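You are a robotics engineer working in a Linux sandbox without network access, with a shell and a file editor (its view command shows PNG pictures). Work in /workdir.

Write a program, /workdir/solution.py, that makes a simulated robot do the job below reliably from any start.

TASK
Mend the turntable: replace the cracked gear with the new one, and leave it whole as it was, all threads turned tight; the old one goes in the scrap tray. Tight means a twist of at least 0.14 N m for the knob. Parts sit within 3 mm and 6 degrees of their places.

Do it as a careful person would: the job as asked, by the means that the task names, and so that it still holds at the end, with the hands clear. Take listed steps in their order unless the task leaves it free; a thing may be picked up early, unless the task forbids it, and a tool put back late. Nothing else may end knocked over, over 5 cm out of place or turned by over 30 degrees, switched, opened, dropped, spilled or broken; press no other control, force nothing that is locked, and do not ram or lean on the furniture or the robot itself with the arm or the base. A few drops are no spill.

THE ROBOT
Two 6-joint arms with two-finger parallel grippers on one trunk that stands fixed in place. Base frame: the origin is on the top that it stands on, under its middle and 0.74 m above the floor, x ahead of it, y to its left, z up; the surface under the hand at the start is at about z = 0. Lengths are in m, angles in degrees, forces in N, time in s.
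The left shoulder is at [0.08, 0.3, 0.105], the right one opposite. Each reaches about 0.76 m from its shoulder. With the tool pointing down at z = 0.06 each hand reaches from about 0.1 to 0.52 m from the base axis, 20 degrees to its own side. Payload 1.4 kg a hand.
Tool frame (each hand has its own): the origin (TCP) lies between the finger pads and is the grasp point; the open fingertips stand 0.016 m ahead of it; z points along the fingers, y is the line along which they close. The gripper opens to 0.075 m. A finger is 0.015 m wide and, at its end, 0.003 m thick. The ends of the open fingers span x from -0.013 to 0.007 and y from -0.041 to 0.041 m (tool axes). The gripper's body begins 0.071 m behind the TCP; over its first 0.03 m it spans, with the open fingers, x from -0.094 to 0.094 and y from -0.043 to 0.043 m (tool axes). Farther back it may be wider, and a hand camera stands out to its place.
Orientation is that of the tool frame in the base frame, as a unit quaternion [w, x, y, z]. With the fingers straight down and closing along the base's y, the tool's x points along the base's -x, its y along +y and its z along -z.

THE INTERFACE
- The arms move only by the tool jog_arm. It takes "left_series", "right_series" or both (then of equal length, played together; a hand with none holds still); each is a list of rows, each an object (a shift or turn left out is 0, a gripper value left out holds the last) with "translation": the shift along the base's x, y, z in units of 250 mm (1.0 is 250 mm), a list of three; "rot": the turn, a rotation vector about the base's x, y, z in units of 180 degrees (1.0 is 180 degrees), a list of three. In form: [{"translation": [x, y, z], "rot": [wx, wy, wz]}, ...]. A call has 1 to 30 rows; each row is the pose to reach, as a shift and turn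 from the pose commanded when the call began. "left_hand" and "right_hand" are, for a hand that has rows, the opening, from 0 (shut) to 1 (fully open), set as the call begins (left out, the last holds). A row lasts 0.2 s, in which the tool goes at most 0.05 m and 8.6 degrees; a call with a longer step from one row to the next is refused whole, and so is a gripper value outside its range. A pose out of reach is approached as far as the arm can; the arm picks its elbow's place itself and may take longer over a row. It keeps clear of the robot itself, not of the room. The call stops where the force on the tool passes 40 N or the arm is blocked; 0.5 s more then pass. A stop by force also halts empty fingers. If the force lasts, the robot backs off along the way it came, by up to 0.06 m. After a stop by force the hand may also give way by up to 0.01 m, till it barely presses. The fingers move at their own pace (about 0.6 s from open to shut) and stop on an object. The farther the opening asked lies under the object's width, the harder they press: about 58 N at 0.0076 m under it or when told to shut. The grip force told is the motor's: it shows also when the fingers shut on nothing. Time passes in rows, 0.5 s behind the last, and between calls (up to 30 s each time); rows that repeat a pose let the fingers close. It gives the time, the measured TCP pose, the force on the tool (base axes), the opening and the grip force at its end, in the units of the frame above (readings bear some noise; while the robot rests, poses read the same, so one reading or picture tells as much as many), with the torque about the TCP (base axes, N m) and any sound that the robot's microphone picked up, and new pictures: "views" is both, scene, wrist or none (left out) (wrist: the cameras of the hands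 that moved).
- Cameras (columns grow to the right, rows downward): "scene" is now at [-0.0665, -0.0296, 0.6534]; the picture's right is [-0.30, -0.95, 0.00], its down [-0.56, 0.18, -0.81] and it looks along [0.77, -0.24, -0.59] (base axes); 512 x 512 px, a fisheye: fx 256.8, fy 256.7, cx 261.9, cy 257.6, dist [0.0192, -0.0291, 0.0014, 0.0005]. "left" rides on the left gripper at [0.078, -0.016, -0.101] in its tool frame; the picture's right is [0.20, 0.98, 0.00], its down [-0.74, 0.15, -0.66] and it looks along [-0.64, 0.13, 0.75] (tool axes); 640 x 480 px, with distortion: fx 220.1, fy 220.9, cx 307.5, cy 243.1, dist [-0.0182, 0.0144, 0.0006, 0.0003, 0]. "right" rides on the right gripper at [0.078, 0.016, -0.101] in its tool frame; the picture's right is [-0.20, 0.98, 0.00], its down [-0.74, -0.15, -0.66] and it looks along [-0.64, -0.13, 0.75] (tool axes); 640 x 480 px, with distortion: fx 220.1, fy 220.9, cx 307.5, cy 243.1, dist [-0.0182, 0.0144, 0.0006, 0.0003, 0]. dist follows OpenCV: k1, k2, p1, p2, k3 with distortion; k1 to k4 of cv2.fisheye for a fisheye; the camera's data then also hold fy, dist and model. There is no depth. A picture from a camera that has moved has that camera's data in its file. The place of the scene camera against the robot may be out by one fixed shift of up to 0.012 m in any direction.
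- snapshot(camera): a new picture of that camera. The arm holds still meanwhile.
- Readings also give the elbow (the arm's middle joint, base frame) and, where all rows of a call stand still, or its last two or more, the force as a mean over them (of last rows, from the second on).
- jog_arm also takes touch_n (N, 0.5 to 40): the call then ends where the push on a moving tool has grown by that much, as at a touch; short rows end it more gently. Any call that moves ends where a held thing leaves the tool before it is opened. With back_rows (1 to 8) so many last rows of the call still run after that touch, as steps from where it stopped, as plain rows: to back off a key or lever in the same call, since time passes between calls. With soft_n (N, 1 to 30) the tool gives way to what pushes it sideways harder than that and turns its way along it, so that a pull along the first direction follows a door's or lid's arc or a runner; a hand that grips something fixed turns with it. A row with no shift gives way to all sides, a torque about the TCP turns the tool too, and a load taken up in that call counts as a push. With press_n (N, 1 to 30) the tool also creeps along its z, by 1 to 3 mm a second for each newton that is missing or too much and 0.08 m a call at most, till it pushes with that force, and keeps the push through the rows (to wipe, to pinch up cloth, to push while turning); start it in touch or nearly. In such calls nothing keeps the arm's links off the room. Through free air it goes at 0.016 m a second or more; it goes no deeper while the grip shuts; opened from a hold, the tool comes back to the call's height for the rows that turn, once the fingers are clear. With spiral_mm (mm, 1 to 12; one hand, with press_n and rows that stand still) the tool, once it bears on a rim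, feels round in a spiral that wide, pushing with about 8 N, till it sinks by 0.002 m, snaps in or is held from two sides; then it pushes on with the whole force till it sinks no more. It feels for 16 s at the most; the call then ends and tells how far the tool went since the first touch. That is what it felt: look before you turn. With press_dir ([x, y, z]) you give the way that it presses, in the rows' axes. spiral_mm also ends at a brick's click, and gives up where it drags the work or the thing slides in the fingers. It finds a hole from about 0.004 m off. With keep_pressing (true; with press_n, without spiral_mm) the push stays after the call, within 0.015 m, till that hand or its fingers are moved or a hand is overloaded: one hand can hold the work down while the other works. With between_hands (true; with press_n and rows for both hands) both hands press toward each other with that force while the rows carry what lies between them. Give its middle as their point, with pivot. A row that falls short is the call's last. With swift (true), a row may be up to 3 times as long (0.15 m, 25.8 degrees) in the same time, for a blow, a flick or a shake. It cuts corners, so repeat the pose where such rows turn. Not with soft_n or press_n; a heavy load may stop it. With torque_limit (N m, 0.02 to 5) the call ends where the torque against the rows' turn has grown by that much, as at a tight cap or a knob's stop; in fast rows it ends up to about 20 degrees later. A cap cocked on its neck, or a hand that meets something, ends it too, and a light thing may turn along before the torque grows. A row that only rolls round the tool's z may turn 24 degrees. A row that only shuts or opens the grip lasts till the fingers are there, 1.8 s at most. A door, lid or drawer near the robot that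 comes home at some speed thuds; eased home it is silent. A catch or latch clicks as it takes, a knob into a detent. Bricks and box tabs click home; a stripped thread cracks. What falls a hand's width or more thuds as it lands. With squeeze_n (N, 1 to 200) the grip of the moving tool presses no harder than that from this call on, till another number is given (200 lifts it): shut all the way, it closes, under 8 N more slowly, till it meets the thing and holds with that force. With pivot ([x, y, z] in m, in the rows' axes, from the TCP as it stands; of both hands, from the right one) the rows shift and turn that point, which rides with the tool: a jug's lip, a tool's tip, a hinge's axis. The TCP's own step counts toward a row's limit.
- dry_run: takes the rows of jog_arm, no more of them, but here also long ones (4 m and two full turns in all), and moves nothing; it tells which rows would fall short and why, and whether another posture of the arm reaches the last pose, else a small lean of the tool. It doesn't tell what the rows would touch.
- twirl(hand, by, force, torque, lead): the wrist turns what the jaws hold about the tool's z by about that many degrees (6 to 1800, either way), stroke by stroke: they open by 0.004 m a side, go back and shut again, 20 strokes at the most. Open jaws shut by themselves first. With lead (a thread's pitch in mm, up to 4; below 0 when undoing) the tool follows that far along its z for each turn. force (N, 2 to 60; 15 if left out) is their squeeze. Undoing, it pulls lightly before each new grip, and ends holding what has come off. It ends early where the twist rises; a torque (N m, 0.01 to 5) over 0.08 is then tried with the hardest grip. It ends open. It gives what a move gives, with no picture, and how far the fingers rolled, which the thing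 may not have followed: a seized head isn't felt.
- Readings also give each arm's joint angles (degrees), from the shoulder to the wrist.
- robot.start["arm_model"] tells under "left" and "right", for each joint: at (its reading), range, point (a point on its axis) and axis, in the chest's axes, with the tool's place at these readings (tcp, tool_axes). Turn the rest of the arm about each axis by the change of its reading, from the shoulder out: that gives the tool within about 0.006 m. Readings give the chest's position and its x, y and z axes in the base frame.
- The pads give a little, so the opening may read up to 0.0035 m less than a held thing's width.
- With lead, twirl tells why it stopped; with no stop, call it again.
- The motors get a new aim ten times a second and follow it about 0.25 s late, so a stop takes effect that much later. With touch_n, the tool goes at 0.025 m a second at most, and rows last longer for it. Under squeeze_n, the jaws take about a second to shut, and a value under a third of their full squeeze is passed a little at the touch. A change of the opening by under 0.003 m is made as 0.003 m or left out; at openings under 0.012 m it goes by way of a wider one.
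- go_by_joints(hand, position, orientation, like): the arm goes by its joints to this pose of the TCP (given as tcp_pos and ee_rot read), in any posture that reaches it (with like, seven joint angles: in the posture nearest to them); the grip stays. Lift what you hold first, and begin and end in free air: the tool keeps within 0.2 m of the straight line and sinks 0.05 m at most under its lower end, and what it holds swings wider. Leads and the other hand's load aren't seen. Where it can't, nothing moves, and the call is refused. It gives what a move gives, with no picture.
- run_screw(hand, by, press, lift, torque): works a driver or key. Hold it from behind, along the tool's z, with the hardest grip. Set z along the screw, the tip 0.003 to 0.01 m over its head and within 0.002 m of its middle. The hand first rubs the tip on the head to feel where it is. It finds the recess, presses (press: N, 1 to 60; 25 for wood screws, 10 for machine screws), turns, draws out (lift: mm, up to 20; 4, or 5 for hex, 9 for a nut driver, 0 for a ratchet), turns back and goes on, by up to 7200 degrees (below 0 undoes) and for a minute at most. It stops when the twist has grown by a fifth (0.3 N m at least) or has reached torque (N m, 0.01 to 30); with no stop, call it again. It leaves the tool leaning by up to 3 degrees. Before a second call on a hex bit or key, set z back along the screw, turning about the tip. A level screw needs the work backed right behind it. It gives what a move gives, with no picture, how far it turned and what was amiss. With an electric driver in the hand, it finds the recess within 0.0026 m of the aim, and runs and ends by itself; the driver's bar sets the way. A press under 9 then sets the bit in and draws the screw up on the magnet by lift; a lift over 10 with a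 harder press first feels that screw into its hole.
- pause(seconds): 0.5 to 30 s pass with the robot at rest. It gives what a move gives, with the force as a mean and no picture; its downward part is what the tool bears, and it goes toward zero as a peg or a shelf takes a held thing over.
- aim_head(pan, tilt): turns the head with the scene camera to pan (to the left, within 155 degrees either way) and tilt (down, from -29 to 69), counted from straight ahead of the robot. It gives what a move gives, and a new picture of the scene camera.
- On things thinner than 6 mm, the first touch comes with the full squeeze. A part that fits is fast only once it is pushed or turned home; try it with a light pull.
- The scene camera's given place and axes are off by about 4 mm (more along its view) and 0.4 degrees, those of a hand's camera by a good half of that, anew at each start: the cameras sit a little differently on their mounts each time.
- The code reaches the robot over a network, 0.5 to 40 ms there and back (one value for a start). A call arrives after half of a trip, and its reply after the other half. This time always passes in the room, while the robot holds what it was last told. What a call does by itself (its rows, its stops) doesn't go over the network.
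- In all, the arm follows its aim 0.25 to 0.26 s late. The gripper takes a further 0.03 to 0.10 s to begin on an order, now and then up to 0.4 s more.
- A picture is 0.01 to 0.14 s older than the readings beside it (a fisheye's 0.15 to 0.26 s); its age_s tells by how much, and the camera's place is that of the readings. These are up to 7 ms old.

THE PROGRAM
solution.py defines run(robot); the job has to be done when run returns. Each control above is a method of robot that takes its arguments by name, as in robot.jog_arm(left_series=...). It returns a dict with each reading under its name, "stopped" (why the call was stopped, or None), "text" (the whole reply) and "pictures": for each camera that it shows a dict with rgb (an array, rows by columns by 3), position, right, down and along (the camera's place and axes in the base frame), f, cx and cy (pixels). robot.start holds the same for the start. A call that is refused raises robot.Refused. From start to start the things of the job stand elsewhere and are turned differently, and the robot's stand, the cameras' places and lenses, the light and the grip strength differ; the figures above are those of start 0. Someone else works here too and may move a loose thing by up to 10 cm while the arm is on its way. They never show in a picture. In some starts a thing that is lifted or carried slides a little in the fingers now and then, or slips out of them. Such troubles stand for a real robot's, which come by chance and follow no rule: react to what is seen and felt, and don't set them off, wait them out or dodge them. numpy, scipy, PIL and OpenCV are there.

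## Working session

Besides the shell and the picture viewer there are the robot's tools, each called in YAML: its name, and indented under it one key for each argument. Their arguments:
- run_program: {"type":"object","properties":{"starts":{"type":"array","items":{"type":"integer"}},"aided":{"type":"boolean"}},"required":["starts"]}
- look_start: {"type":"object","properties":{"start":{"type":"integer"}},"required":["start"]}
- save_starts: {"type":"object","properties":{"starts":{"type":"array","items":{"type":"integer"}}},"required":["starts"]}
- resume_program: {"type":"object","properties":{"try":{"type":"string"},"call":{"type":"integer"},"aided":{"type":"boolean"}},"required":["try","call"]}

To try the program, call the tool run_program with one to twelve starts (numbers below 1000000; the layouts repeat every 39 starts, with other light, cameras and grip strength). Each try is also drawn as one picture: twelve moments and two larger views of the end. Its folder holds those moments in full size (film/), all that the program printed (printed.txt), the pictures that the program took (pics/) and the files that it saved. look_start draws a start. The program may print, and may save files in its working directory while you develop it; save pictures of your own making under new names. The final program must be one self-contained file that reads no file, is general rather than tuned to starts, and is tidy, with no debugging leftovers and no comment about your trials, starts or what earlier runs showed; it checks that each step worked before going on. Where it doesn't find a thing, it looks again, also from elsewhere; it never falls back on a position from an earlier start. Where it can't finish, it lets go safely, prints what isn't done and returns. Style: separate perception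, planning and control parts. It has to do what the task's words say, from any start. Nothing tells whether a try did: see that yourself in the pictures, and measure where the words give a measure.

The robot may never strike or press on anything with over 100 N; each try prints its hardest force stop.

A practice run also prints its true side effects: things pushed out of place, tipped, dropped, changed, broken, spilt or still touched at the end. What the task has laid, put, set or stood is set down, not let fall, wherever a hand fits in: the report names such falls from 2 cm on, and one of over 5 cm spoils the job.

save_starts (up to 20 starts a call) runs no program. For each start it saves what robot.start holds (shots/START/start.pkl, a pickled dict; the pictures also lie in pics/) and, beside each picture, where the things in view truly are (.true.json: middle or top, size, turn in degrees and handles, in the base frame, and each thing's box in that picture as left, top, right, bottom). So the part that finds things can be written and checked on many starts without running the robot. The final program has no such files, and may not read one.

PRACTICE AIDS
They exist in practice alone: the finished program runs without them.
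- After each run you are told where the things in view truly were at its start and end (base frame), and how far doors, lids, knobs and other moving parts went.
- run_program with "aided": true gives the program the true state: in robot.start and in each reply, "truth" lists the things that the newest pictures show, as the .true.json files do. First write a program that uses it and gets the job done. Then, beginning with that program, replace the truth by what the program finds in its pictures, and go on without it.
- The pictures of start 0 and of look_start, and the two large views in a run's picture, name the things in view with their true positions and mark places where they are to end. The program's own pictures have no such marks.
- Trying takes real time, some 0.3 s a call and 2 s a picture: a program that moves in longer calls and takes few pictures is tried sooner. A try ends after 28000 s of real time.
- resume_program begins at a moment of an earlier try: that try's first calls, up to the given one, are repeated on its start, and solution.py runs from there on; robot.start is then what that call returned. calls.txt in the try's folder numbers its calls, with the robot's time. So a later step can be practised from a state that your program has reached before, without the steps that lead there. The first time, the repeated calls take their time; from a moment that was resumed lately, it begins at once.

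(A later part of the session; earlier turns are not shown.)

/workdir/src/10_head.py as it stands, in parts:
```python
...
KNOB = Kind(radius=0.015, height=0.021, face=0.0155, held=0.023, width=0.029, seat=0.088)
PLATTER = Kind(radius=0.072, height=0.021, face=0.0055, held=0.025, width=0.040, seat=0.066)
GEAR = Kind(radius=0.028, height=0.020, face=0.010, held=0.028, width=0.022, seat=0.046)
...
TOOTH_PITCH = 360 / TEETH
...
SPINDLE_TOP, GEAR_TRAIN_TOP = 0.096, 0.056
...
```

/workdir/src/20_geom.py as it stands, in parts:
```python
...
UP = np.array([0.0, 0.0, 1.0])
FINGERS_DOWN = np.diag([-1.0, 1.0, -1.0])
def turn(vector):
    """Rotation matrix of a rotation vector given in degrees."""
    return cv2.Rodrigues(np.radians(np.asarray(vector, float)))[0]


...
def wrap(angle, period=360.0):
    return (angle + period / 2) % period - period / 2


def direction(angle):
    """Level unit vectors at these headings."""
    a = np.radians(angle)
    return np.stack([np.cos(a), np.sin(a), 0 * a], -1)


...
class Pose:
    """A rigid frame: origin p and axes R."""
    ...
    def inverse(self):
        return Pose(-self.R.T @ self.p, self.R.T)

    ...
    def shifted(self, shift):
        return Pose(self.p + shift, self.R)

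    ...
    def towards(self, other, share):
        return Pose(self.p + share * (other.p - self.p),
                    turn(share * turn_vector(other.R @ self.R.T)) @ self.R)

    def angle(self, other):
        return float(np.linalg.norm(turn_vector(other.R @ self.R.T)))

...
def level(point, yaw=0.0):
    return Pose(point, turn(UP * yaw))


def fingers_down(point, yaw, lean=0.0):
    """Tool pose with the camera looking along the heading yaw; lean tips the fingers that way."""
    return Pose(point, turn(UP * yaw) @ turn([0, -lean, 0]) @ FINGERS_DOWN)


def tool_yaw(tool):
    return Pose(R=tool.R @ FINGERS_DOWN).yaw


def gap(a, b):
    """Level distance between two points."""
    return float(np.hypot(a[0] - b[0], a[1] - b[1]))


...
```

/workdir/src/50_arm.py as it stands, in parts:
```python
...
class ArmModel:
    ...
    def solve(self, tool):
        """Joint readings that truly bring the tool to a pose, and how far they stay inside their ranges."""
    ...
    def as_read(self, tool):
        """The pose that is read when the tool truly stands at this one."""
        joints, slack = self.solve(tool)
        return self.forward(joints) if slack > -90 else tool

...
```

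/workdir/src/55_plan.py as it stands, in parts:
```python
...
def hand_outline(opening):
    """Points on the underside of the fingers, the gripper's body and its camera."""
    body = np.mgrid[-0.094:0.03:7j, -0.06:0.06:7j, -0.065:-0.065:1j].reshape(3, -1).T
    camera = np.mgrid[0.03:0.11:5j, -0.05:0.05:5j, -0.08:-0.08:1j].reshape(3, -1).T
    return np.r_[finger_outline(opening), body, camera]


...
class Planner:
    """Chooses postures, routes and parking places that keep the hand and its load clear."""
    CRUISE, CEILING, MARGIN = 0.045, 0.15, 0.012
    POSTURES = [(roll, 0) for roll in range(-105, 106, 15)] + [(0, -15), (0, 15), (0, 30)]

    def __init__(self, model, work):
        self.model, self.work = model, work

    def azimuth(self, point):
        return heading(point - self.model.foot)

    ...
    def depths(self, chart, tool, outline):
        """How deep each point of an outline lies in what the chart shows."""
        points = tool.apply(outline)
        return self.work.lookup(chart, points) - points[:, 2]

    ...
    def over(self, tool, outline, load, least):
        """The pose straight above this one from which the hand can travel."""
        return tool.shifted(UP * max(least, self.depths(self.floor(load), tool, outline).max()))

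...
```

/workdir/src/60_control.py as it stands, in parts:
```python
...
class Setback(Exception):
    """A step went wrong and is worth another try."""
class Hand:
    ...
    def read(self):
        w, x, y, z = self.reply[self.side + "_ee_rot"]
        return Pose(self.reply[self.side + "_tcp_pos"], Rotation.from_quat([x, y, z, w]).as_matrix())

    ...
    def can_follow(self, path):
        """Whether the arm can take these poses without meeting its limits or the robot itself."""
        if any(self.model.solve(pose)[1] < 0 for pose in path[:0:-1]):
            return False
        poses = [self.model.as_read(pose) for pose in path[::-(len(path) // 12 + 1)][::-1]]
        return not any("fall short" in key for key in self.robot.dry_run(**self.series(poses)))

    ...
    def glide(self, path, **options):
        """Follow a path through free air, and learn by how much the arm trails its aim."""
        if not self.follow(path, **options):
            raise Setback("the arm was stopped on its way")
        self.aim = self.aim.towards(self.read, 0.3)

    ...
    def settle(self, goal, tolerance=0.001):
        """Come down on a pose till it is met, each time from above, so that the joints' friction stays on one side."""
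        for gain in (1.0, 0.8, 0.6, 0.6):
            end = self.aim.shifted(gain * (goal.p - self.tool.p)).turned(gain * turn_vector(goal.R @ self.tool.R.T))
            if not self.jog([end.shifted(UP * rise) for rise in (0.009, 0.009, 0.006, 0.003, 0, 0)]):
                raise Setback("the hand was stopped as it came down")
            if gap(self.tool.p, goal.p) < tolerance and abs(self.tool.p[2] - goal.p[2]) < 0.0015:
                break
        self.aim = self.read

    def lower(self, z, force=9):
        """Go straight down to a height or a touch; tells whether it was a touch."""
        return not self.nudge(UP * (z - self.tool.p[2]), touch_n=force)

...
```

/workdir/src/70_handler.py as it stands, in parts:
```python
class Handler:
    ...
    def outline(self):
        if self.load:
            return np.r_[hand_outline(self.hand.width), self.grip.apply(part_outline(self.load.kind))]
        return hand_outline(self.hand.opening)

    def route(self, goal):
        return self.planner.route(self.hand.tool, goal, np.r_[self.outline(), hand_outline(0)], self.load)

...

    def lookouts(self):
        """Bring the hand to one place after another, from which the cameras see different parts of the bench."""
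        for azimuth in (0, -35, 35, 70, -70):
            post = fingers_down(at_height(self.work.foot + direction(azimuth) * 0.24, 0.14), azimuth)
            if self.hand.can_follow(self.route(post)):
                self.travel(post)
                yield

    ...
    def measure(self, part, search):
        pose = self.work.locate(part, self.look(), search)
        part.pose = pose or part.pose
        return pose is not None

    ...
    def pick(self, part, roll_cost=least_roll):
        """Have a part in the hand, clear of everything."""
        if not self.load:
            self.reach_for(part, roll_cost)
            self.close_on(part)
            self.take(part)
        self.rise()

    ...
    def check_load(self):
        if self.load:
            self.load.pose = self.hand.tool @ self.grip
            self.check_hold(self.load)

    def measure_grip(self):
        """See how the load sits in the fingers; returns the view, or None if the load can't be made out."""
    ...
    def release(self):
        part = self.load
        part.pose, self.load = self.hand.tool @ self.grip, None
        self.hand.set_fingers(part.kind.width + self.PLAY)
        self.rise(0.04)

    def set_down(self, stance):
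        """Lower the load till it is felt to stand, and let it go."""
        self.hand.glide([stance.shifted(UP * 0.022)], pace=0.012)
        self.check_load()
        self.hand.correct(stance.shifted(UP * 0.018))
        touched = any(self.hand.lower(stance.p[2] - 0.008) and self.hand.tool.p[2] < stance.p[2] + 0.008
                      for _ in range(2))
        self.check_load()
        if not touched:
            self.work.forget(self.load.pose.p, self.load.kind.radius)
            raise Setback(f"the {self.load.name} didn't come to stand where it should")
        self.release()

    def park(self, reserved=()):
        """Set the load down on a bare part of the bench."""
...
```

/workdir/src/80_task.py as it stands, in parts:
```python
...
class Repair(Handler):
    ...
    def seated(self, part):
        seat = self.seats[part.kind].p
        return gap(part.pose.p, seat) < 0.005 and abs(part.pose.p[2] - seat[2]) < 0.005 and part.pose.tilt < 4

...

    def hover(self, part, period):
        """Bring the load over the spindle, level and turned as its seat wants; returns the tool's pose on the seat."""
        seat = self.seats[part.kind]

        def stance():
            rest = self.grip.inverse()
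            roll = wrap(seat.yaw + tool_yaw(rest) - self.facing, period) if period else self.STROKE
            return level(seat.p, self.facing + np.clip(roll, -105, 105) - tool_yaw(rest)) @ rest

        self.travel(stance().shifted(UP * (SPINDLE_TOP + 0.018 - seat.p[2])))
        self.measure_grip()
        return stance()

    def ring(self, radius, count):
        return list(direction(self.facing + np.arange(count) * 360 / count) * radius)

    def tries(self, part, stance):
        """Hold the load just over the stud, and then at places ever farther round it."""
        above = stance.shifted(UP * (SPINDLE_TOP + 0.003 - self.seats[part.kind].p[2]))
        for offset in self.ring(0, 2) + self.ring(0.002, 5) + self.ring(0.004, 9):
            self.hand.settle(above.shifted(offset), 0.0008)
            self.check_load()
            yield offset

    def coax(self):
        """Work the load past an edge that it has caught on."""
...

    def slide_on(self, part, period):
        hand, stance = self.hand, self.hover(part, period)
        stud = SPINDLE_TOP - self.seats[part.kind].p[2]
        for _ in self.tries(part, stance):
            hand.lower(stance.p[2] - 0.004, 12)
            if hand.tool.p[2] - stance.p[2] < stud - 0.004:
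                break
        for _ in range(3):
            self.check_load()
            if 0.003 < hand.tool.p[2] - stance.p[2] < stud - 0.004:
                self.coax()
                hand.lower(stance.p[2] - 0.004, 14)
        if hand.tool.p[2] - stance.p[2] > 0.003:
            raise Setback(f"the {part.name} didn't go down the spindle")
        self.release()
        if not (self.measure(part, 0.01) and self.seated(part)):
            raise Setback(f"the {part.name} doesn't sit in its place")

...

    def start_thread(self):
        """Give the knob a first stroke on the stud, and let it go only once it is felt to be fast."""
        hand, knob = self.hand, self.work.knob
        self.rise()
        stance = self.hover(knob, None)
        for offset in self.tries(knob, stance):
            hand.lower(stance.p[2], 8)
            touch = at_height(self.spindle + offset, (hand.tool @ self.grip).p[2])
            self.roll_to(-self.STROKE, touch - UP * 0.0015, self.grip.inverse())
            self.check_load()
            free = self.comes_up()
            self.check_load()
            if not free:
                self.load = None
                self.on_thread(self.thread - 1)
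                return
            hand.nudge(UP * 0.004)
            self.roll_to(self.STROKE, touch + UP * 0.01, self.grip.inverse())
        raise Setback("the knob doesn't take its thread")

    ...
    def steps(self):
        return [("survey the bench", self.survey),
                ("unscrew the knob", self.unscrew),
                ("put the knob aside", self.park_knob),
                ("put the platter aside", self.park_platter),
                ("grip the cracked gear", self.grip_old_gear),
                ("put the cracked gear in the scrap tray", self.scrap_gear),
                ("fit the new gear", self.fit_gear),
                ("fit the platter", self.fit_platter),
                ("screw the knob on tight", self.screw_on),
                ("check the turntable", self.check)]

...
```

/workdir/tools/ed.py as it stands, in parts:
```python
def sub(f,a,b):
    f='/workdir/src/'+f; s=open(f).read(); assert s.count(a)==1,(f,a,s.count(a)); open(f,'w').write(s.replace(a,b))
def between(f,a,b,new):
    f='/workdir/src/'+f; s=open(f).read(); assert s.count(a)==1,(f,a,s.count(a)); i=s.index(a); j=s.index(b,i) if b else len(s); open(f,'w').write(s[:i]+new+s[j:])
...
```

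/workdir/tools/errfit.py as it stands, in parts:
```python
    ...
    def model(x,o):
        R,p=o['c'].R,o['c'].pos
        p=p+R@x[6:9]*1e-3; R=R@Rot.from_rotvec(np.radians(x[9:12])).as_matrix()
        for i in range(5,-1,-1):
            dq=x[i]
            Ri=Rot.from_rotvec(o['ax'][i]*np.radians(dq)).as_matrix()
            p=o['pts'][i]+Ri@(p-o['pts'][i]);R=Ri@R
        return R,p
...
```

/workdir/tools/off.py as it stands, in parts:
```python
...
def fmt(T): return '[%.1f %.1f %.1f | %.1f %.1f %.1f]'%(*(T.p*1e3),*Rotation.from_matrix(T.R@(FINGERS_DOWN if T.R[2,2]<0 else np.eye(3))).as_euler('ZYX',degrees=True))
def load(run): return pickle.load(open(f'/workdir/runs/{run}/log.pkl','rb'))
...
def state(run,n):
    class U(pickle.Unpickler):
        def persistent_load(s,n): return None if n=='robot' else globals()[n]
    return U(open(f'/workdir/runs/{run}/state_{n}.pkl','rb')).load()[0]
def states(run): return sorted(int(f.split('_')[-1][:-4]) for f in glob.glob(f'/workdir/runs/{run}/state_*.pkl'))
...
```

```bash
cd /workdir && cat > /tmp/e1.py <<'EOF'
exec(open('/workdir/tools/ed.py').read())
between('55_plan.py','    def route(',None,'''    def sweep(self, start, goal, inner):
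        """Poses at height zero that swing round the arm's foot, drawn in to the reach inner on the way."""
        ends, leans = [], []
        for pose in (start, goal):
            azimuth, yaw = self.azimuth(pose.p), tool_yaw(pose)
            ends.append(np.array([gap(pose.p, self.model.foot), azimuth, wrap(yaw - azimuth)]))
            leans.append(Pose(R=turn(-UP * yaw) @ pose.R))
        corners = [ends[0]] + [np.r_[min(end[0], inner), end[1:]] for end in ends] + [ends[1]]
        steps = []
        for a, b in zip(corners, corners[1:]):
            steps += list(np.linspace(a, b, int(np.abs((b - a) / [0.006, 1.2, 3]).max()) + 1, endpoint=False))
        steps.append(ends[1])
        return [level(self.model.foot + direction(azimuth) * reach, azimuth + roll) @ leans[0].towards(leans[1], share)
                for (reach, azimuth, roll), share in zip(steps, np.linspace(0, 1, len(steps)))]

    def routes(self, start, goal, outline, load):
        """Ways to the goal within the arm's range, as low as the things on them allow; the most direct first."""
        floor, reach = self.floor(load), max(gap(pose.p, self.model.foot) for pose in (start, goal))
        for inner in [reach] + [inner for inner in (0.3, 0.25, 0.2, 0.15) if inner < reach - 0.02]:
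            poses = self.sweep(start, goal, inner)
            heights = np.array([self.depths(floor, pose, outline).max() for pose in poses])
            leaving = np.array([gap(pose.p, start.p) < 0.015 and pose.angle(start) < 7 for pose in poses])
            if heights[0] > start.p[2]:
                heights[leaving] = start.p[2]
            heights = np.maximum(heights, min(start.p[2], goal.p[2]))
            heights[0], heights[-1] = start.p[2], max(heights[-1], goal.p[2])
            index = np.arange(len(poses))
            heights = (heights - 0.008 * np.abs(index - index[:, None])).max(1)
            poses = [pose.shifted(UP * z) for pose, z in zip(poses, heights)]
            poses = poses[:-1:2] + [poses[-1], goal]
            if heights.max() < 0.25 and all(self.model.solve(pose)[1] > 0 for pose in poses[:0:-1]):
                yield poses
''')
between('60_control.py','        if any(self.model.solve(pose)[1] < 0','        poses = [self.model.as_read(pose) for pose in path[::-','')
sub('60_control.py','''        for gain in (1.0, 0.8, 0.6, 0.6):''','''        if self.tool.angle(goal) > 5 or gap(self.tool.p, goal.p) > 0.02:
            self.glide([at_level(goal, max(self.tool.p[2], goal.p[2] + 0.009))])
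        for gain in (1.0, 0.8, 0.6, 0.6):'''.replace('at_level(goal, max(self.tool.p[2], goal.p[2] + 0.009))','goal.shifted(UP * max(self.tool.p[2] - goal.p[2], 0.009))'))
between('70_handler.py','    def route(','    def lookouts(','''    def envelope(self):
        """Points of the hand and its load that are to be kept clear in travel."""
        return np.r_[self.outline(), hand_outline(0)]

    def travel(self, goal, then=()):
        """Go to a pose by a clear way, if there is one and the arm can then take some more poses; tells whether."""
        for route in self.planner.routes(self.hand.tool, goal, self.envelope(), self.load):
            if self.hand.can_follow(route + list(then)):
                self.hand.glide(route, pace=0.02 if self.load else 0.03)
                self.check_load()
                return True
        return False

    def go_over(self, stances, least):
        """Travel to above the first stance that the arm can take, and return that stance."""
        for stance in stances[:12]:
            above = self.planner.over(stance, self.envelope(), self.load, least)
            if self.hand.model.solve(above)[1] > 0 and self.travel(above, [stance]):
                return stance
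        return None

    def rise(self, least=0.03):
        """Go straight up till hand and load are clear of everything, or as far as the arm can."""
        tool = self.hand.tool
        top = min(self.planner.over(tool, self.envelope(), self.load, least).p[2], self.planner.CEILING)
        path = [tool.shifted(UP * rise) for rise in np.arange(top - tool.p[2], 0.002, -0.005)[::-1]]
        path = [pose for pose in path if self.hand.model.solve(pose)[1] > 0.5]
        if path:
            self.hand.glide(path, **({"pace": 0.008, "touch_n": 25} if self.load else {"pace": 0.02}))
        self.check_load()

''')
sub('70_handler.py','''            if self.hand.can_follow(self.route(post)):
                self.travel(post)
                yield''','''            if self.travel(post):
                yield''')
sub('70_handler.py','self.hand.lower(stance.p[2] - 0.008) and','self.hand.lower(stance.p[2] - 0.016) and')
sub('55_plan.py','CRUISE, CEILING, MARGIN = 0.045, 0.15, 0.012','CRUISE, CEILING, MARGIN = 0.045, 0.16, 0.012')
between('80_task.py','    def hover(','    def ring(','''    def seat_roll(self, part, yaw):
        """The hand's roll at the spindle for a part that it grips with this heading in the part's frame."""
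        if part.kind is KNOB:
            return self.STROKE
        return wrap(self.seats[part.kind].yaw + yaw - self.facing, TOOTH_PITCH if part.kind is GEAR else 360)

    def seat_stance(self, part):
        """The tool's pose that has the load on its seat, level and turned as it is to be."""
        rest = self.grip.inverse()
        yaw = tool_yaw(rest)
        return level(self.seats[part.kind].p, self.facing + self.seat_roll(part, yaw) - yaw) @ rest

    def hover(self, part):
        """Bring a part over the spindle; returns the tool's pose on the seat. An awkward grip is changed first."""
        def roll_cost(yaw, roll):
            return abs(self.seat_roll(part, yaw - part.pose.yaw) / 30 if part.kind is PLATTER else roll / 45)

        for _ in range(2):
            self.pick(part, roll_cost)
            stance = self.seat_stance(part)
            above = stance.shifted(UP * (SPINDLE_TOP + 0.018 - self.seats[part.kind].p[2]))
            upright = Pose(R=stance.R @ FINGERS_DOWN).tilt < 10
            if upright and self.travel(above, [stance]):
                self.measure_grip()
                return self.seat_stance(part)
            self.park()
        raise Setback(f"there is no way to bring the {part.name} to the spindle")

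''')
between('80_task.py','    def slide_on(','    def start_thread(','''    def fit(self, part):
        """Slide a part down the spindle to its seat."""
        hand, stance = self.hand, self.hover(part)
        on_stud = stance.p[2] + SPINDLE_TOP - self.seats[part.kind].p[2] - 0.004
        home = stance.p[2] + 0.006
        for _ in self.tries(part, stance):
            hand.lower(stance.p[2] - 0.005, 12)
            if hand.tool.p[2] < on_stud:
                break
        for _ in range(3):
            self.check_load()
            if home < hand.tool.p[2] < on_stud:
                self.coax()
                hand.lower(stance.p[2] - 0.005, 14)
        if hand.tool.p[2] > home:
            raise Setback(f"the {part.name} didn't go down the spindle")
        self.release()
        if not (self.measure(part, 0.01) and self.seated(part)):
            raise Setback(f"the {part.name} doesn't sit in its place")

''')
sub('80_task.py','''        self.rise()
        stance = self.hover(knob, None)''','''        stance = self.hover(knob)''')
sub('80_task.py','''("fit the new gear", self.fit_gear),
                ("fit the platter", self.fit_platter),''','''("fit the new gear", lambda: self.fit(self.work.new_gear)),
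                ("fit the platter", lambda: self.fit(self.work.platter)),''')
EOF
python3 /tmp/e1.py; tools/mk.sh tools/x6.py; python3 tools/lint.py; cat > /tmp/t1.py <<'EOF'
exec(open('/workdir/tools/off.py').read())
import time
for run,k in (('026_start38',198),('026_start41',None)):
    st=states(run); k=k or [s for s in st if s>=244][0]; job=state(run,k); print(run,st,k,job.load and job.load.name,fmt(job.hand.tool))
    start=job.hand.tool
    start=fingers_down([0.0205,-0.1156,0.1185],0) if '38' in run else fingers_down([0.198,0.1346,0.0646],163)
    stance=job.seat_stance(job.load); goal=stance.shifted(UP*0.048); t0=time.time()
    for r in job.planner.routes(start,goal,job.envelope(),job.load):
        print(len(r),'%.2fs'%(time.time()-t0),' '.join('%.0f,%.0f,%.0f'%(gap(p.p,job.work.foot)*1e3,job.planner.azimuth(p.p),p.p[2]*1e3) for p in r[::4]))
EOF
python3 /tmp/t1.py
```

```text
built
undefined set() set()
unused [] []
long [] lines 1448
026_start38 [21, 108, 120, 140, 148, 163, 184, 198, 201, 204, 207, 210] 198 platter [26.0 -120.5 166.4 | -4.1 -0.4 0.2]
36 0.19s 189,102,118 190,94,118 192,84,118 194,75,118 196,65,118 197,56,118 199,46,118 229,43,133 275,43,133
43 0.25s 189,102,118 150,101,118 150,91,118 150,82,118 150,73,118 150,63,118 150,54,118 150,44,118 191,43,118 239,43,133 286,43,133
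026_start41 [21, 107, 119, 139, 147, 150, 176, 222, 230, 245, 247, 257, 357] 245 platter [248.3 50.5 142.9 | 144.2 0.1 -0.6]
20 0.14s 456,72,65 414,65,76 366,56,131 318,47,124 270,38,132
32 0.17s 456,72,65 410,72,70 364,72,69 317,72,69 293,66,84 281,57,100 269,47,132 257,38,132
36 0.21s 456,72,65 409,72,70 362,72,70 315,72,69 268,72,69 250,66,92 250,57,108 250,47,132 250,38,132
44 0.25s 456,72,65 408,72,70 361,72,70 313,72,69 266,72,69 218,72,72 200,66,92 200,57,100 200,47,132 200,38,131 229,34,132
53 0.30s 456,72,65 409,72,70 362,72,70 315,72,70 268,72,69 221,72,72 174,72,72 150,68,84 150,58,92 150,49,92 150,39,96 173,34,131 218,34,132 252,34,138
```

```bash
cd /workdir && ls && wc -l src/*.py && cat tools/mk.sh && cat resume.txt 2>/dev/null; cat tools/rep.sh
```

```text
__pycache__
bak
pics
resume.txt
runs
shots
solution.py
src
start0
tools
view
   46 src/10_head.py
  122 src/20_geom.py
   78 src/30_camera.py
   72 src/32_pattern.py
  152 src/34_find.py
   70 src/40_work.py
   87 src/50_arm.py
  141 src/55_plan.py
  120 src/60_control.py
  192 src/70_handler.py
  368 src/80_task.py
 1448 total
#!/bin/bash
cd /workdir
if [ $# -gt 0 ]; then cat src/*.py tools/dev.py "$@" > solution.py; else cat src/*.py > solution.py; fi
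mkdir -p /tmp/chk && cd /tmp/chk && python3 -c "import runpy; runpy.run_path('/workdir/solution.py')['run']; print('built')"
024_start18 144
#!/bin/bash
# short report of a batch: tools/rep.sh 024
cd /workdir/runs
for d in $(ls -d $1_* | sort -V); do echo "== $d: $(tail -1 $d/printed.txt | cut -c1-100) | taps $(grep -c 'series=10 \[' $d/dev.txt) dry $(grep -c dry_run $d/dev.txt) touch8 $(grep -c 'touch_n=8' $d/dev.txt) $(grep -oE '(sound|heard|left the tool)[^;]{0,30}' $d/dev.txt | sort | uniq -c | tr '\n' ' ')"; grep -E 'SETBACK' $d/dev.txt | cut -c1-120 | uniq -f3 -c | head -8; done
```

```bash
cd /workdir && cat src/10_head.py src/20_geom.py src/30_camera.py src/32_pattern.py src/34_find.py
```

```text
"""Replace the cracked gear of the marker turntable.

Lengths are in metres and angles in degrees. A part's frame lies in the middle of its underside, z up.
"""
from contextlib import suppress
from dataclasses import dataclass
from functools import cached_property, lru_cache
from itertools import chain

import cv2
import numpy as np
from scipy import ndimage
from scipy.optimize import least_squares
from scipy.spatial.transform import Rotation


@dataclass(frozen=True)
class Kind:
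    """The measures of a round part."""
    radius: float
    height: float
    face: float       # height of the plane by which the cameras find it
    held: float       # height of the tool's origin when it is gripped
    width: float      # between the fingers
    seat: float       # height of its underside on the turntable


KNOB = Kind(radius=0.015, height=0.021, face=0.0155, held=0.023, width=0.029, seat=0.088)
PLATTER = Kind(radius=0.072, height=0.021, face=0.0055, held=0.025, width=0.040, seat=0.066)
GEAR = Kind(radius=0.028, height=0.020, face=0.010, held=0.028, width=0.022, seat=0.046)

TEETH = 26
TOOTH_PITCH = 360 / TEETH
MARKER_RING, MARKER_SIDE = 0.0484, 0.0237
MARKER_CODES = (
    "01110 10010 10010 11101 10010", "10010 10010 00001 00001 10010",
    "11101 10010 10010 10010 11101", "00001 10010 00001 11101 11101",
    "01110 11101 10010 01110 00001", "10010 11101 00001 10010 00001",
    "11101 11101 10010 00001 00001", "00001 01110 00001 01110 10010")
SPINDLE_TOP, GEAR_TRAIN_TOP = 0.096, 0.056
THREAD_PITCH = 0.001
HOUSING = (0.070, 0.085, 0.036)    # half its length, half its width, its height
FLANGES = (0.035, 0.105, 0.005)
TRAY = (0.055, 0.050, 0.028)
TRAY_FLOOR = 0.004
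FINGERTIP = 0.016


# ---------------------------------------------------------------- geometry

UP = np.array([0.0, 0.0, 1.0])
FINGERS_DOWN = np.diag([-1.0, 1.0, -1.0])


def turn(vector):
    """Rotation matrix of a rotation vector given in degrees."""
    return cv2.Rodrigues(np.radians(np.asarray(vector, float)))[0]


def turn_vector(matrix):
    return np.degrees(Rotation.from_matrix(matrix).as_rotvec())


def wrap(angle, period=360.0):
    return (angle + period / 2) % period - period / 2


def direction(angle):
    """Level unit vectors at these headings."""
    a = np.radians(angle)
    return np.stack([np.cos(a), np.sin(a), 0 * a], -1)


def heading(vector):
    return float(np.degrees(np.arctan2(vector[1], vector[0])))


def at_height(point, z):
    return np.array([point[0], point[1], z], float)


class Pose:
    """A rigid frame: origin p and axes R."""

    def __init__(self, p=(0, 0, 0), R=None):
        self.p = np.array(p, float)
        self.R = np.eye(3) if R is None else np.array(R, float)

    def __matmul__(self, other):
        return Pose(self.p + self.R @ other.p, self.R @ other.R)

    def inverse(self):
        return Pose(-self.R.T @ self.p, self.R.T)

    def apply(self, points):
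        return np.asarray(points, float) @ self.R.T + self.p

    def shifted(self, shift):
        return Pose(self.p + shift, self.R)

    def turned(self, vector):
        return Pose(self.p, turn(vector) @ self.R)

    def towards(self, other, share):
        return Pose(self.p + share * (other.p - self.p),
                    turn(share * turn_vector(other.R @ self.R.T)) @ self.R)

    def angle(self, other):
        return float(np.linalg.norm(turn_vector(other.R @ self.R.T)))

    @property
    def yaw(self):
        return heading([self.R[0, 0] + self.R[1, 1], self.R[1, 0] - self.R[0, 1]])

    @property
    def tilt(self):
        return float(np.degrees(np.arccos(np.clip(self.R[2, 2], -1, 1))))


def level(point, yaw=0.0):
    return Pose(point, turn(UP * yaw))


def fingers_down(point, yaw, lean=0.0):
    """Tool pose with the camera looking along the heading yaw; lean tips the fingers that way."""
    return Pose(point, turn(UP * yaw) @ turn([0, -lean, 0]) @ FINGERS_DOWN)


def tool_yaw(tool):
    return Pose(R=tool.R @ FINGERS_DOWN).yaw


def gap(a, b):
    """Level distance between two points."""
    return float(np.hypot(a[0] - b[0], a[1] - b[1]))


def plane_grid(frame, half, step):
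    """Points of a square grid in the x-y plane of a frame; rows follow x, columns y."""
    n = int(round(half / step))
    x, y = np.mgrid[-n:n + 1, -n:n + 1] * step
    return frame.apply(np.stack([x, y, 0 * x], -1))


def cylinder(radius, *heights):
    """Points round the z axis at these heights."""
    return np.concatenate([direction(np.arange(0, 360, 10)) * radius + UP * z for z in heights])


@dataclass
class Solid:
    """An upright box, or a cylinder where only one half size is given, that reaches from the bench to a top."""
    pose: Pose
    half: tuple
    top: float
    wall: float = np.inf    # its thickness, if it is hollow

    def outside(self, points):
        """How far points lie outside its outline; negative within it."""
        x, y, _ = np.moveaxis((points - self.pose.p) @ turn(UP * self.pose.yaw), -1, 0)
        if len(self.half) == 1:
            return np.hypot(x, y) - self.half[0]
        x, y = np.abs(x) - self.half[0], np.abs(y) - self.half[1]
        return np.hypot(np.maximum(x, 0), np.maximum(y, 0)) + np.minimum(np.maximum(x, y), 0)

    def heights(self, points):
        outside = self.outside(points)
        return self.top * ((outside < 0) & (outside > -self.wall))


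# -------------------------------------------------------------- perception

class View:
    """A picture with its lens and the pose of its camera."""

    def __init__(self, picture):
        self.rgb = np.ascontiguousarray(picture["rgb"], np.uint8)
        self.red = self.rgb[..., 0].astype(np.float32)
        axes = np.array([picture["right"], picture["down"], picture["along"]], float).T
        self.told = Pose(picture["position"], Rotation.from_matrix(axes).as_matrix())
        self.pose = self.told
        self.focal = np.array([picture["f"], picture.get("fy", picture["f"])], float)
        self.centre = np.array([picture["cx"], picture["cy"]], float)
        self.dist = np.array(picture["dist"], float)
        self.fisheye = picture.get("model") == "fisheye"
        self.shown = np.ones_like(self.red)    # zero where the robot itself may be in the way

    def project(self, points):
        """Pixels of points in the base frame; what lies behind the lens falls outside the picture."""
        x, y, z = np.moveaxis((np.asarray(points, float) - self.pose.p) @ self.pose.R, -1, 0)
        k = self.dist
        if self.fisheye:
            r = np.maximum(np.hypot(x, y), 1e-12)
            t = np.minimum(np.arctan2(r, z), 1.5)
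            gain = t * (1 + k[0] * t ** 2 + k[1] * t ** 4 + k[2] * t ** 6 + k[3] * t ** 8) / r
            u, v = x * gain, y * gain
        else:
            z = np.maximum(z, 0.3 * np.hypot(x, y) + 1e-9)
            x, y = x / z, y / z
            r2 = x * x + y * y
            gain = 1 + k[0] * r2 + k[1] * r2 ** 2 + k[4] * r2 ** 3
            u = x * gain + 2 * k[2] * x * y + k[3] * (r2 + 2 * x * x)
            v = y * gain + k[2] * (r2 + 2 * y * y) + 2 * k[3] * x * y
        return np.stack([u, v], -1) * self.focal + self.centre

    def sample(self, image, points):
        """Values of an image at the pixels of a two-dimensional array of points."""
        pixels = self.project(points).astype(np.float32)
        return cv2.remap(image, pixels[..., 0], pixels[..., 1], cv2.INTER_CUBIC)

    @cached_property
    def colours(self):
        """Masks of the colours that matter, judged against the green of the bench to cancel the camera's cast."""
        r, g, b = np.moveaxis(np.log(cv2.GaussianBlur(self.rgb.astype(np.float32), (0, 0), 0.6) + 2), -1, 0)
        red, blue, lit = r - g, b - g, np.maximum(r, g) > np.log(22)
        green = lit & (red < -0.1) & (red > -0.45) & (blue < -0.02) & (blue > -0.35)
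        bench = [np.median(c[green]) for c in (red, blue, g)] if green.sum() > 2000 else (-0.23, -0.14, 4.7)
        red, blue, bright = red - bench[0], blue - bench[1], g - bench[2]
        paint = np.clip((0.31 * red - 0.55 * blue) / 0.4, 0, 1.3) * (bright > -0.3)    # the share of yellow line
        bare = np.hypot(red - 0.31 * paint, blue + 0.55 * paint) < 0.115
        masks = {"bench": bare & (bright > -0.9),
                 "white": (np.hypot(red - 0.25, blue - 0.11) < 0.18) & ~bare & (bright > -0.7),
                 "tan": (red > 0.36) & (blue < -0.2) & ~bare, "orange": (red > 0.62) & (blue < -0.35),
                 "red": (red > 0.75) & (blue > -0.35)}
        return {name: (mask & lit).astype(np.float32) for name, mask in masks.items()}

    def hide(self, points):
        self.shown *= 1 - self.silhouette(points)

    def shows(self, point):
        return self.sample(self.shown, np.reshape(point, (1, 1, 3)))[0, 0] > 0.5

    def silhouette(self, points):
        """Mask of the pixels that a convex body through these points covers."""
        mask = np.zeros(self.red.shape, np.uint8)
        hull = cv2.convexHull(np.round(self.project(points) * 16).astype(np.int32))
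        return cv2.fillConvexPoly(mask, hull, 1, cv2.LINE_8, 4).astype(np.float32)


def peak(scores):
    """Value of the highest score and its offset from the middle of the array, to a part of a cell."""
    i, j = np.unravel_index(np.argmax(scores), scores.shape)
    if not (0 < i < scores.shape[0] - 1 and 0 < j < scores.shape[1] - 1):
        return -1.0, np.zeros(2)
    fine = [0.5 * (a - c) / (a - 2 * b + c - 1e-9) for a, b, c in (scores[i - 1:i + 2, j], scores[i, j - 1:j + 2])]
    return float(scores[i, j]), np.array([i, j]) + fine - (np.array(scores.shape) - 1) / 2


MARKER_BITS = np.array([np.pad(np.pad([[int(bit) for bit in row] for row in code.split()], 1), 1, constant_values=1)
                        for code in MARKER_CODES], float)


def draw_marker(index, x, y):
    row, column = (np.clip(np.floor((a / MARKER_SIDE + 0.5) * 7).astype(int) + 1, 0, 8) for a in (x, y))
    return MARKER_BITS[index][row, column]


def draw_teeth(index, x, y):
    centre = TOOTH_PATTERN.centres[index]
    x, y = x + centre[0], y + centre[1]
    off_tooth = np.abs(wrap(np.degrees(np.arctan2(y, x)), TOOTH_PITCH)) / TOOTH_PITCH
    return (np.hypot(x, y) < np.interp(off_tooth, [0.10, 0.22, 0.30], [0.0281, 0.0261, 0.0237])) * 1.0


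class Pattern:
    """Patches on the flat face of a part, by which its pose is measured.

    Each stage gives the grid step, the search distance, the blur and the least correlation of one round of matching.
    """

    def __init__(self, centres, half, draw, stages, least, tolerance):
        self.centres, self.half, self.draw = centres, half, draw
        self.stages, self.least, self.tolerance = stages, least, tolerance

    @lru_cache(maxsize=None)
    def template(self, index, step, blur):
        n = int(self.half / step)
        x, y = np.mgrid[-4 * n - 2:4 * n + 3, -4 * n - 2:4 * n + 3] * step / 4
        return ndimage.gaussian_filter(self.draw(index, x, y), 4 * blur / step)[2::4, 2::4].astype(np.float32)

    def match(self, view, part, step, search, blur, least):
        """The patches that lie near where this pose puts them, and their pixels."""
        points, pixels = [], []
        for index, centre in enumerate(self.centres):
            template = self.template(index, step, blur)
            grid = plane_grid(part @ Pose(centre), (len(template) // 2) * step + search, step)
            score, offset = peak(cv2.matchTemplate(view.sample(view.red, grid), template, cv2.TM_CCOEFF_NORMED))
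            if score > least:
                points.append(centre)
                pixels.append(view.project(part.apply(centre + np.r_[offset * step, 0])))
        return np.array(points), np.array(pixels)

    def track(self, view, guess, stiffness=0.005):
        """Pose of the part from a close guess, or None; stiffness holds it to the guess's height and tilt."""
        def moved(x):
            return guess @ Pose(x[:3] * 1e-3, turn(x[3:]))

        def misfit(x):
            return np.r_[(view.project(moved(x).apply(points)) - pixels).ravel(), stiffness * x[2:5]]

        x = np.zeros(6)
        for stage in self.stages:
            points, pixels = self.match(view, moved(x), *stage)
            if len(points) < self.least:
                return None
            x = least_squares(misfit, x, loss="soft_l1", f_scale=0.3).x
        errors = np.hypot(*misfit(x)[:-3].reshape(-1, 2).T)
        return moved(x) if np.sum(errors < self.tolerance) >= self.least else None


MARKER_PATTERN = Pattern(
    direction(45.0 * np.arange(8)) * MARKER_RING + UP * PLATTER.face, MARKER_SIDE / 2 + 0.002, draw_marker,
    ((0.001, 0.012, 0.0012, 0.6), (0.0005, 0.005, 0.0007, 0.75), (0.0004, 0.002, 0.0006, 0.85),
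     (0.0004, 0.002, 0.0006, 0.85)), least=4, tolerance=0.4)
TOOTH_PATTERN = Pattern(
    direction(TOOTH_PITCH * np.arange(TEETH)) * 0.0255 + UP * GEAR.face, 0.005, draw_teeth,
    ((0.0004, 0.0024, 0.0006, 0.7), (0.0003, 0.0015, 0.0005, 0.75), (0.0003, 0.0012, 0.0005, 0.75)),
    least=7, tolerance=1.0)


def face_grid(frame, kind, half, step):
    return plane_grid(frame @ Pose(UP * kind.face), half, step)


@lru_cache(maxsize=None)
def platter_template(yaw, step):
    points = plane_grid(level((0, 0, 0), -yaw), PLATTER.radius + 2 * step, step / 2)
    radius = np.hypot(points[..., 0], points[..., 1])
    picture = np.where(radius < PLATTER.radius, 1.0, 0.3)
    for index, centre in enumerate(MARKER_PATTERN.centres):
        picture *= draw_marker(index, points[..., 0] - centre[0], points[..., 1] - centre[1])
    picture[(radius < 0.028) | (radius > PLATTER.radius + 0.005)] = 0.6
    return ndimage.gaussian_filter(picture, 1.5)[::2, ::2].astype(np.float32)


def spot_platter(view, frame, search):
    """Score and rough pose of the platter, if it lies in the x-y plane of a frame."""
    step = 0.0024
    image = view.sample(view.red, face_grid(frame, PLATTER, search + PLATTER.radius, step / 2))
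    image = np.sqrt(np.maximum(cv2.GaussianBlur(image, (0, 0), 1)[::2, ::2], 0))
    image[::2] += 0.5    # keeps the correlation defined where the picture is blank
    spots = [peak(cv2.matchTemplate(image, platter_template(yaw, step), cv2.TM_CCOEFF_NORMED)) + (yaw,)
             for yaw in range(0, 360, 6)]
    score, offset, yaw = max(spots, key=lambda spot: spot[0])
    return score, frame @ level(np.r_[offset * step, 0], yaw)


def find_platter(view, frames, search):
    for frame in frames:
        platter = MARKER_PATTERN.track(view, frame)
        platter = platter or MARKER_PATTERN.track(view, spot_platter(view, frame, search)[1])
        if platter:
            return platter
    return None


def spot_teeth(view, frame, search, colour):
    """Score and rough pose of a gear of this colour, if it lies in the x-y plane of a frame."""
    step = 0.0006
    x, y, _ = np.moveaxis(plane_grid(Pose(), GEAR.radius + 0.002, step), -1, 0)
    ring, face = np.exp(-((np.hypot(x, y) - 0.0257) / 0.0018) ** 2), np.hypot(x, y) < 0.022
    grid = face_grid(frame, GEAR, search + GEAR.radius, step)
    image = np.log(np.maximum(view.sample(view.red, grid), 0) + 10)
    detail = image - cv2.GaussianBlur(image, (0, 0), 0.002 / step)
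    detail /= np.sqrt(cv2.GaussianBlur(detail ** 2, (0, 0), 0.003 / step) + 0.03 ** 2)
    cosine, sine = (correlate(detail, ring * wave(TEETH * np.arctan2(y, x)) / ring.sum()) for wave in (np.cos, np.sin))
    strength = np.hypot(cosine, sine) * (correlate(view.sample(view.colours[colour], grid), face / face.sum()) > 0.4)
    score, offset = peak(strength)
    best = np.argmax(strength)
    return score, frame @ level(np.r_[offset * step, 0], heading([cosine.flat[best], sine.flat[best]]) / TEETH)


def find_gear(view, frames, search, colour):
    score, guess = max((spot_teeth(view, frame, search, colour) for frame in frames), key=lambda spot: spot[0])
    return TOOTH_PATTERN.track(view, guess, stiffness=0.1) if score > 0.2 else None


def correlate(image, kernel):
    return cv2.matchTemplate(image.astype(np.float32), kernel.astype(np.float32), cv2.TM_CCORR)


def spot_shapes(view, evidence, frame, half, search, step, rim):
    """Places in the x-y plane of a frame where the evidence fills an outline but not its rim, the best first."""
    points = plane_grid(Pose(), np.linalg.norm(half) + rim, step)
    image = view.sample(evidence, plane_grid(frame, search + np.linalg.norm(half) + rim, step))
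    yaws = range(0, 180, 10) if len(half) > 1 else [0]
    scores = []
    for yaw in yaws:
        outside = Solid(level((0, 0, 0), yaw), half, 0).outside(points)
        within, around = outside < 0, (outside > 0.3 * rim) & (outside < rim)
        scores.append(correlate(image, within / within.sum() - around / around.sum()))
    best, turns = np.max(scores, 0), np.argmax(scores, 0)
    cells = np.argwhere((best == ndimage.maximum_filter(best, int(2 * half[0] / step))) & (best > 0.3))
    spots = [(best[i, j], frame @ level(np.r_[([i, j] - (np.array(best.shape) - 1) / 2) * step, 0], yaws[turns[i, j]]))
             for i, j in cells]
    return sorted(spots, key=lambda spot: -spot[0])


def spot_discs(view, frame, search, kind, colour, least):
    """Rough poses of round patches of a part's size and colour, the best first."""
    evidence = view.colours[colour] - 0.5 * view.colours["bench"]
    spots = spot_shapes(view, evidence, frame @ Pose(UP * kind.face), (kind.radius,), search, 0.002, 0.016)
    return [pose @ Pose(-UP * kind.face) for score, pose in spots if score > least]


def find_knob(view, frames, search):
    """Pose of the knob by the outline of its head, taking it to stand as one of the frames does."""
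    step = 0.0005
    head = cylinder(KNOB.width / 2, 0.0115, 0.020)
    fits = []
    for frame in frames:
        for knob in spot_discs(view, frame, search, KNOB, "red", 0.5)[:3]:
            for _ in range(2):
                grid = face_grid(knob, KNOB, 0.034, step)
                seen = view.sample(view.colours["red"], grid) > 0.5
                drawn = view.sample(view.silhouette(knob.apply(head)), grid) > 0.5
                if not (seen.any() and drawn.any()):
                    break
                knob = knob.shifted(grid[seen].mean(0) - grid[drawn].mean(0))
            fits.append(((seen & drawn).sum() / max(1, (seen | drawn).sum()), knob))
    overlap, knob = max(fits, key=lambda fit: fit[0], default=(0, None))
    return knob if overlap > 0.7 else None


def find_tray(view, centre, search, hidden=None):
    """Pose of the scrap tray; hidden holds the points of a part that may hang in front of it."""
    shown = 1 if hidden is None else 1 - view.silhouette(hidden)
    orange, bench = view.colours["orange"] * shown, view.colours["bench"]
    frame = Pose(at_height(centre, TRAY[2] / 2))
    for score, tray in spot_shapes(view, orange - 0.5 * bench, frame, TRAY[:2], search, 0.003, 0.025)[:1]:
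        inside = plane_grid(tray, 0.045, 0.003)
        if score > 0.5 and view.sample(orange, inside).mean() > 0.25 and view.sample(bench, inside).mean() < 0.1:
            return level(at_height(tray.p, 0), tray.yaw)
    return None


def housing_yaw(views, spindle):
    """The turn of the housing about the spindle at which it covers least of what is seen as bench."""
    grids = [plane_grid(Pose(at_height(spindle, z)), 0.12, 0.003) for z in (0, HOUSING[2])]
    bench = np.max([view.sample(view.colours["bench"], grid) for view in views for grid in grids], 0) > 0.5
    return min(range(0, 180, 3), key=lambda yaw: np.clip(
        0.008 - Solid(level(spindle, yaw), HOUSING[:2], 0).outside(grids[0][bench]), 0, None).sum())


@dataclass
class Part:
    """A loose part, with the pose at which it was last seen."""
    name: str
    kind: Kind
    colour: str
    pose: Pose = None

    def solids(self):
        lift = self.pose.p[2] + self.kind.radius * np.sin(np.radians(min(self.pose.tilt, 90)))
        return [Solid(self.pose, (self.kind.radius,), lift + self.kind.face),
                Solid(self.pose, (self.kind.width / 2,), self.pose.p[2] + self.kind.height)]

    def spot(self, view, centre, search):
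        if self.kind is not PLATTER:
            return spot_discs(view, Pose(centre), search, self.kind, self.colour, 0.9)[:3]
        score, platter = spot_platter(view, Pose(centre), search)
        return [platter] if score > 0.45 else []

    def find(self, view, frames, search):
        """Its pose in a close view, near one of these frames, or None."""
        if self.kind is PLATTER:
            return find_platter(view, frames, search)
        if self.kind is KNOB:
            return find_knob(view, frames, search)
        return find_gear(view, frames, search, self.colour)
```

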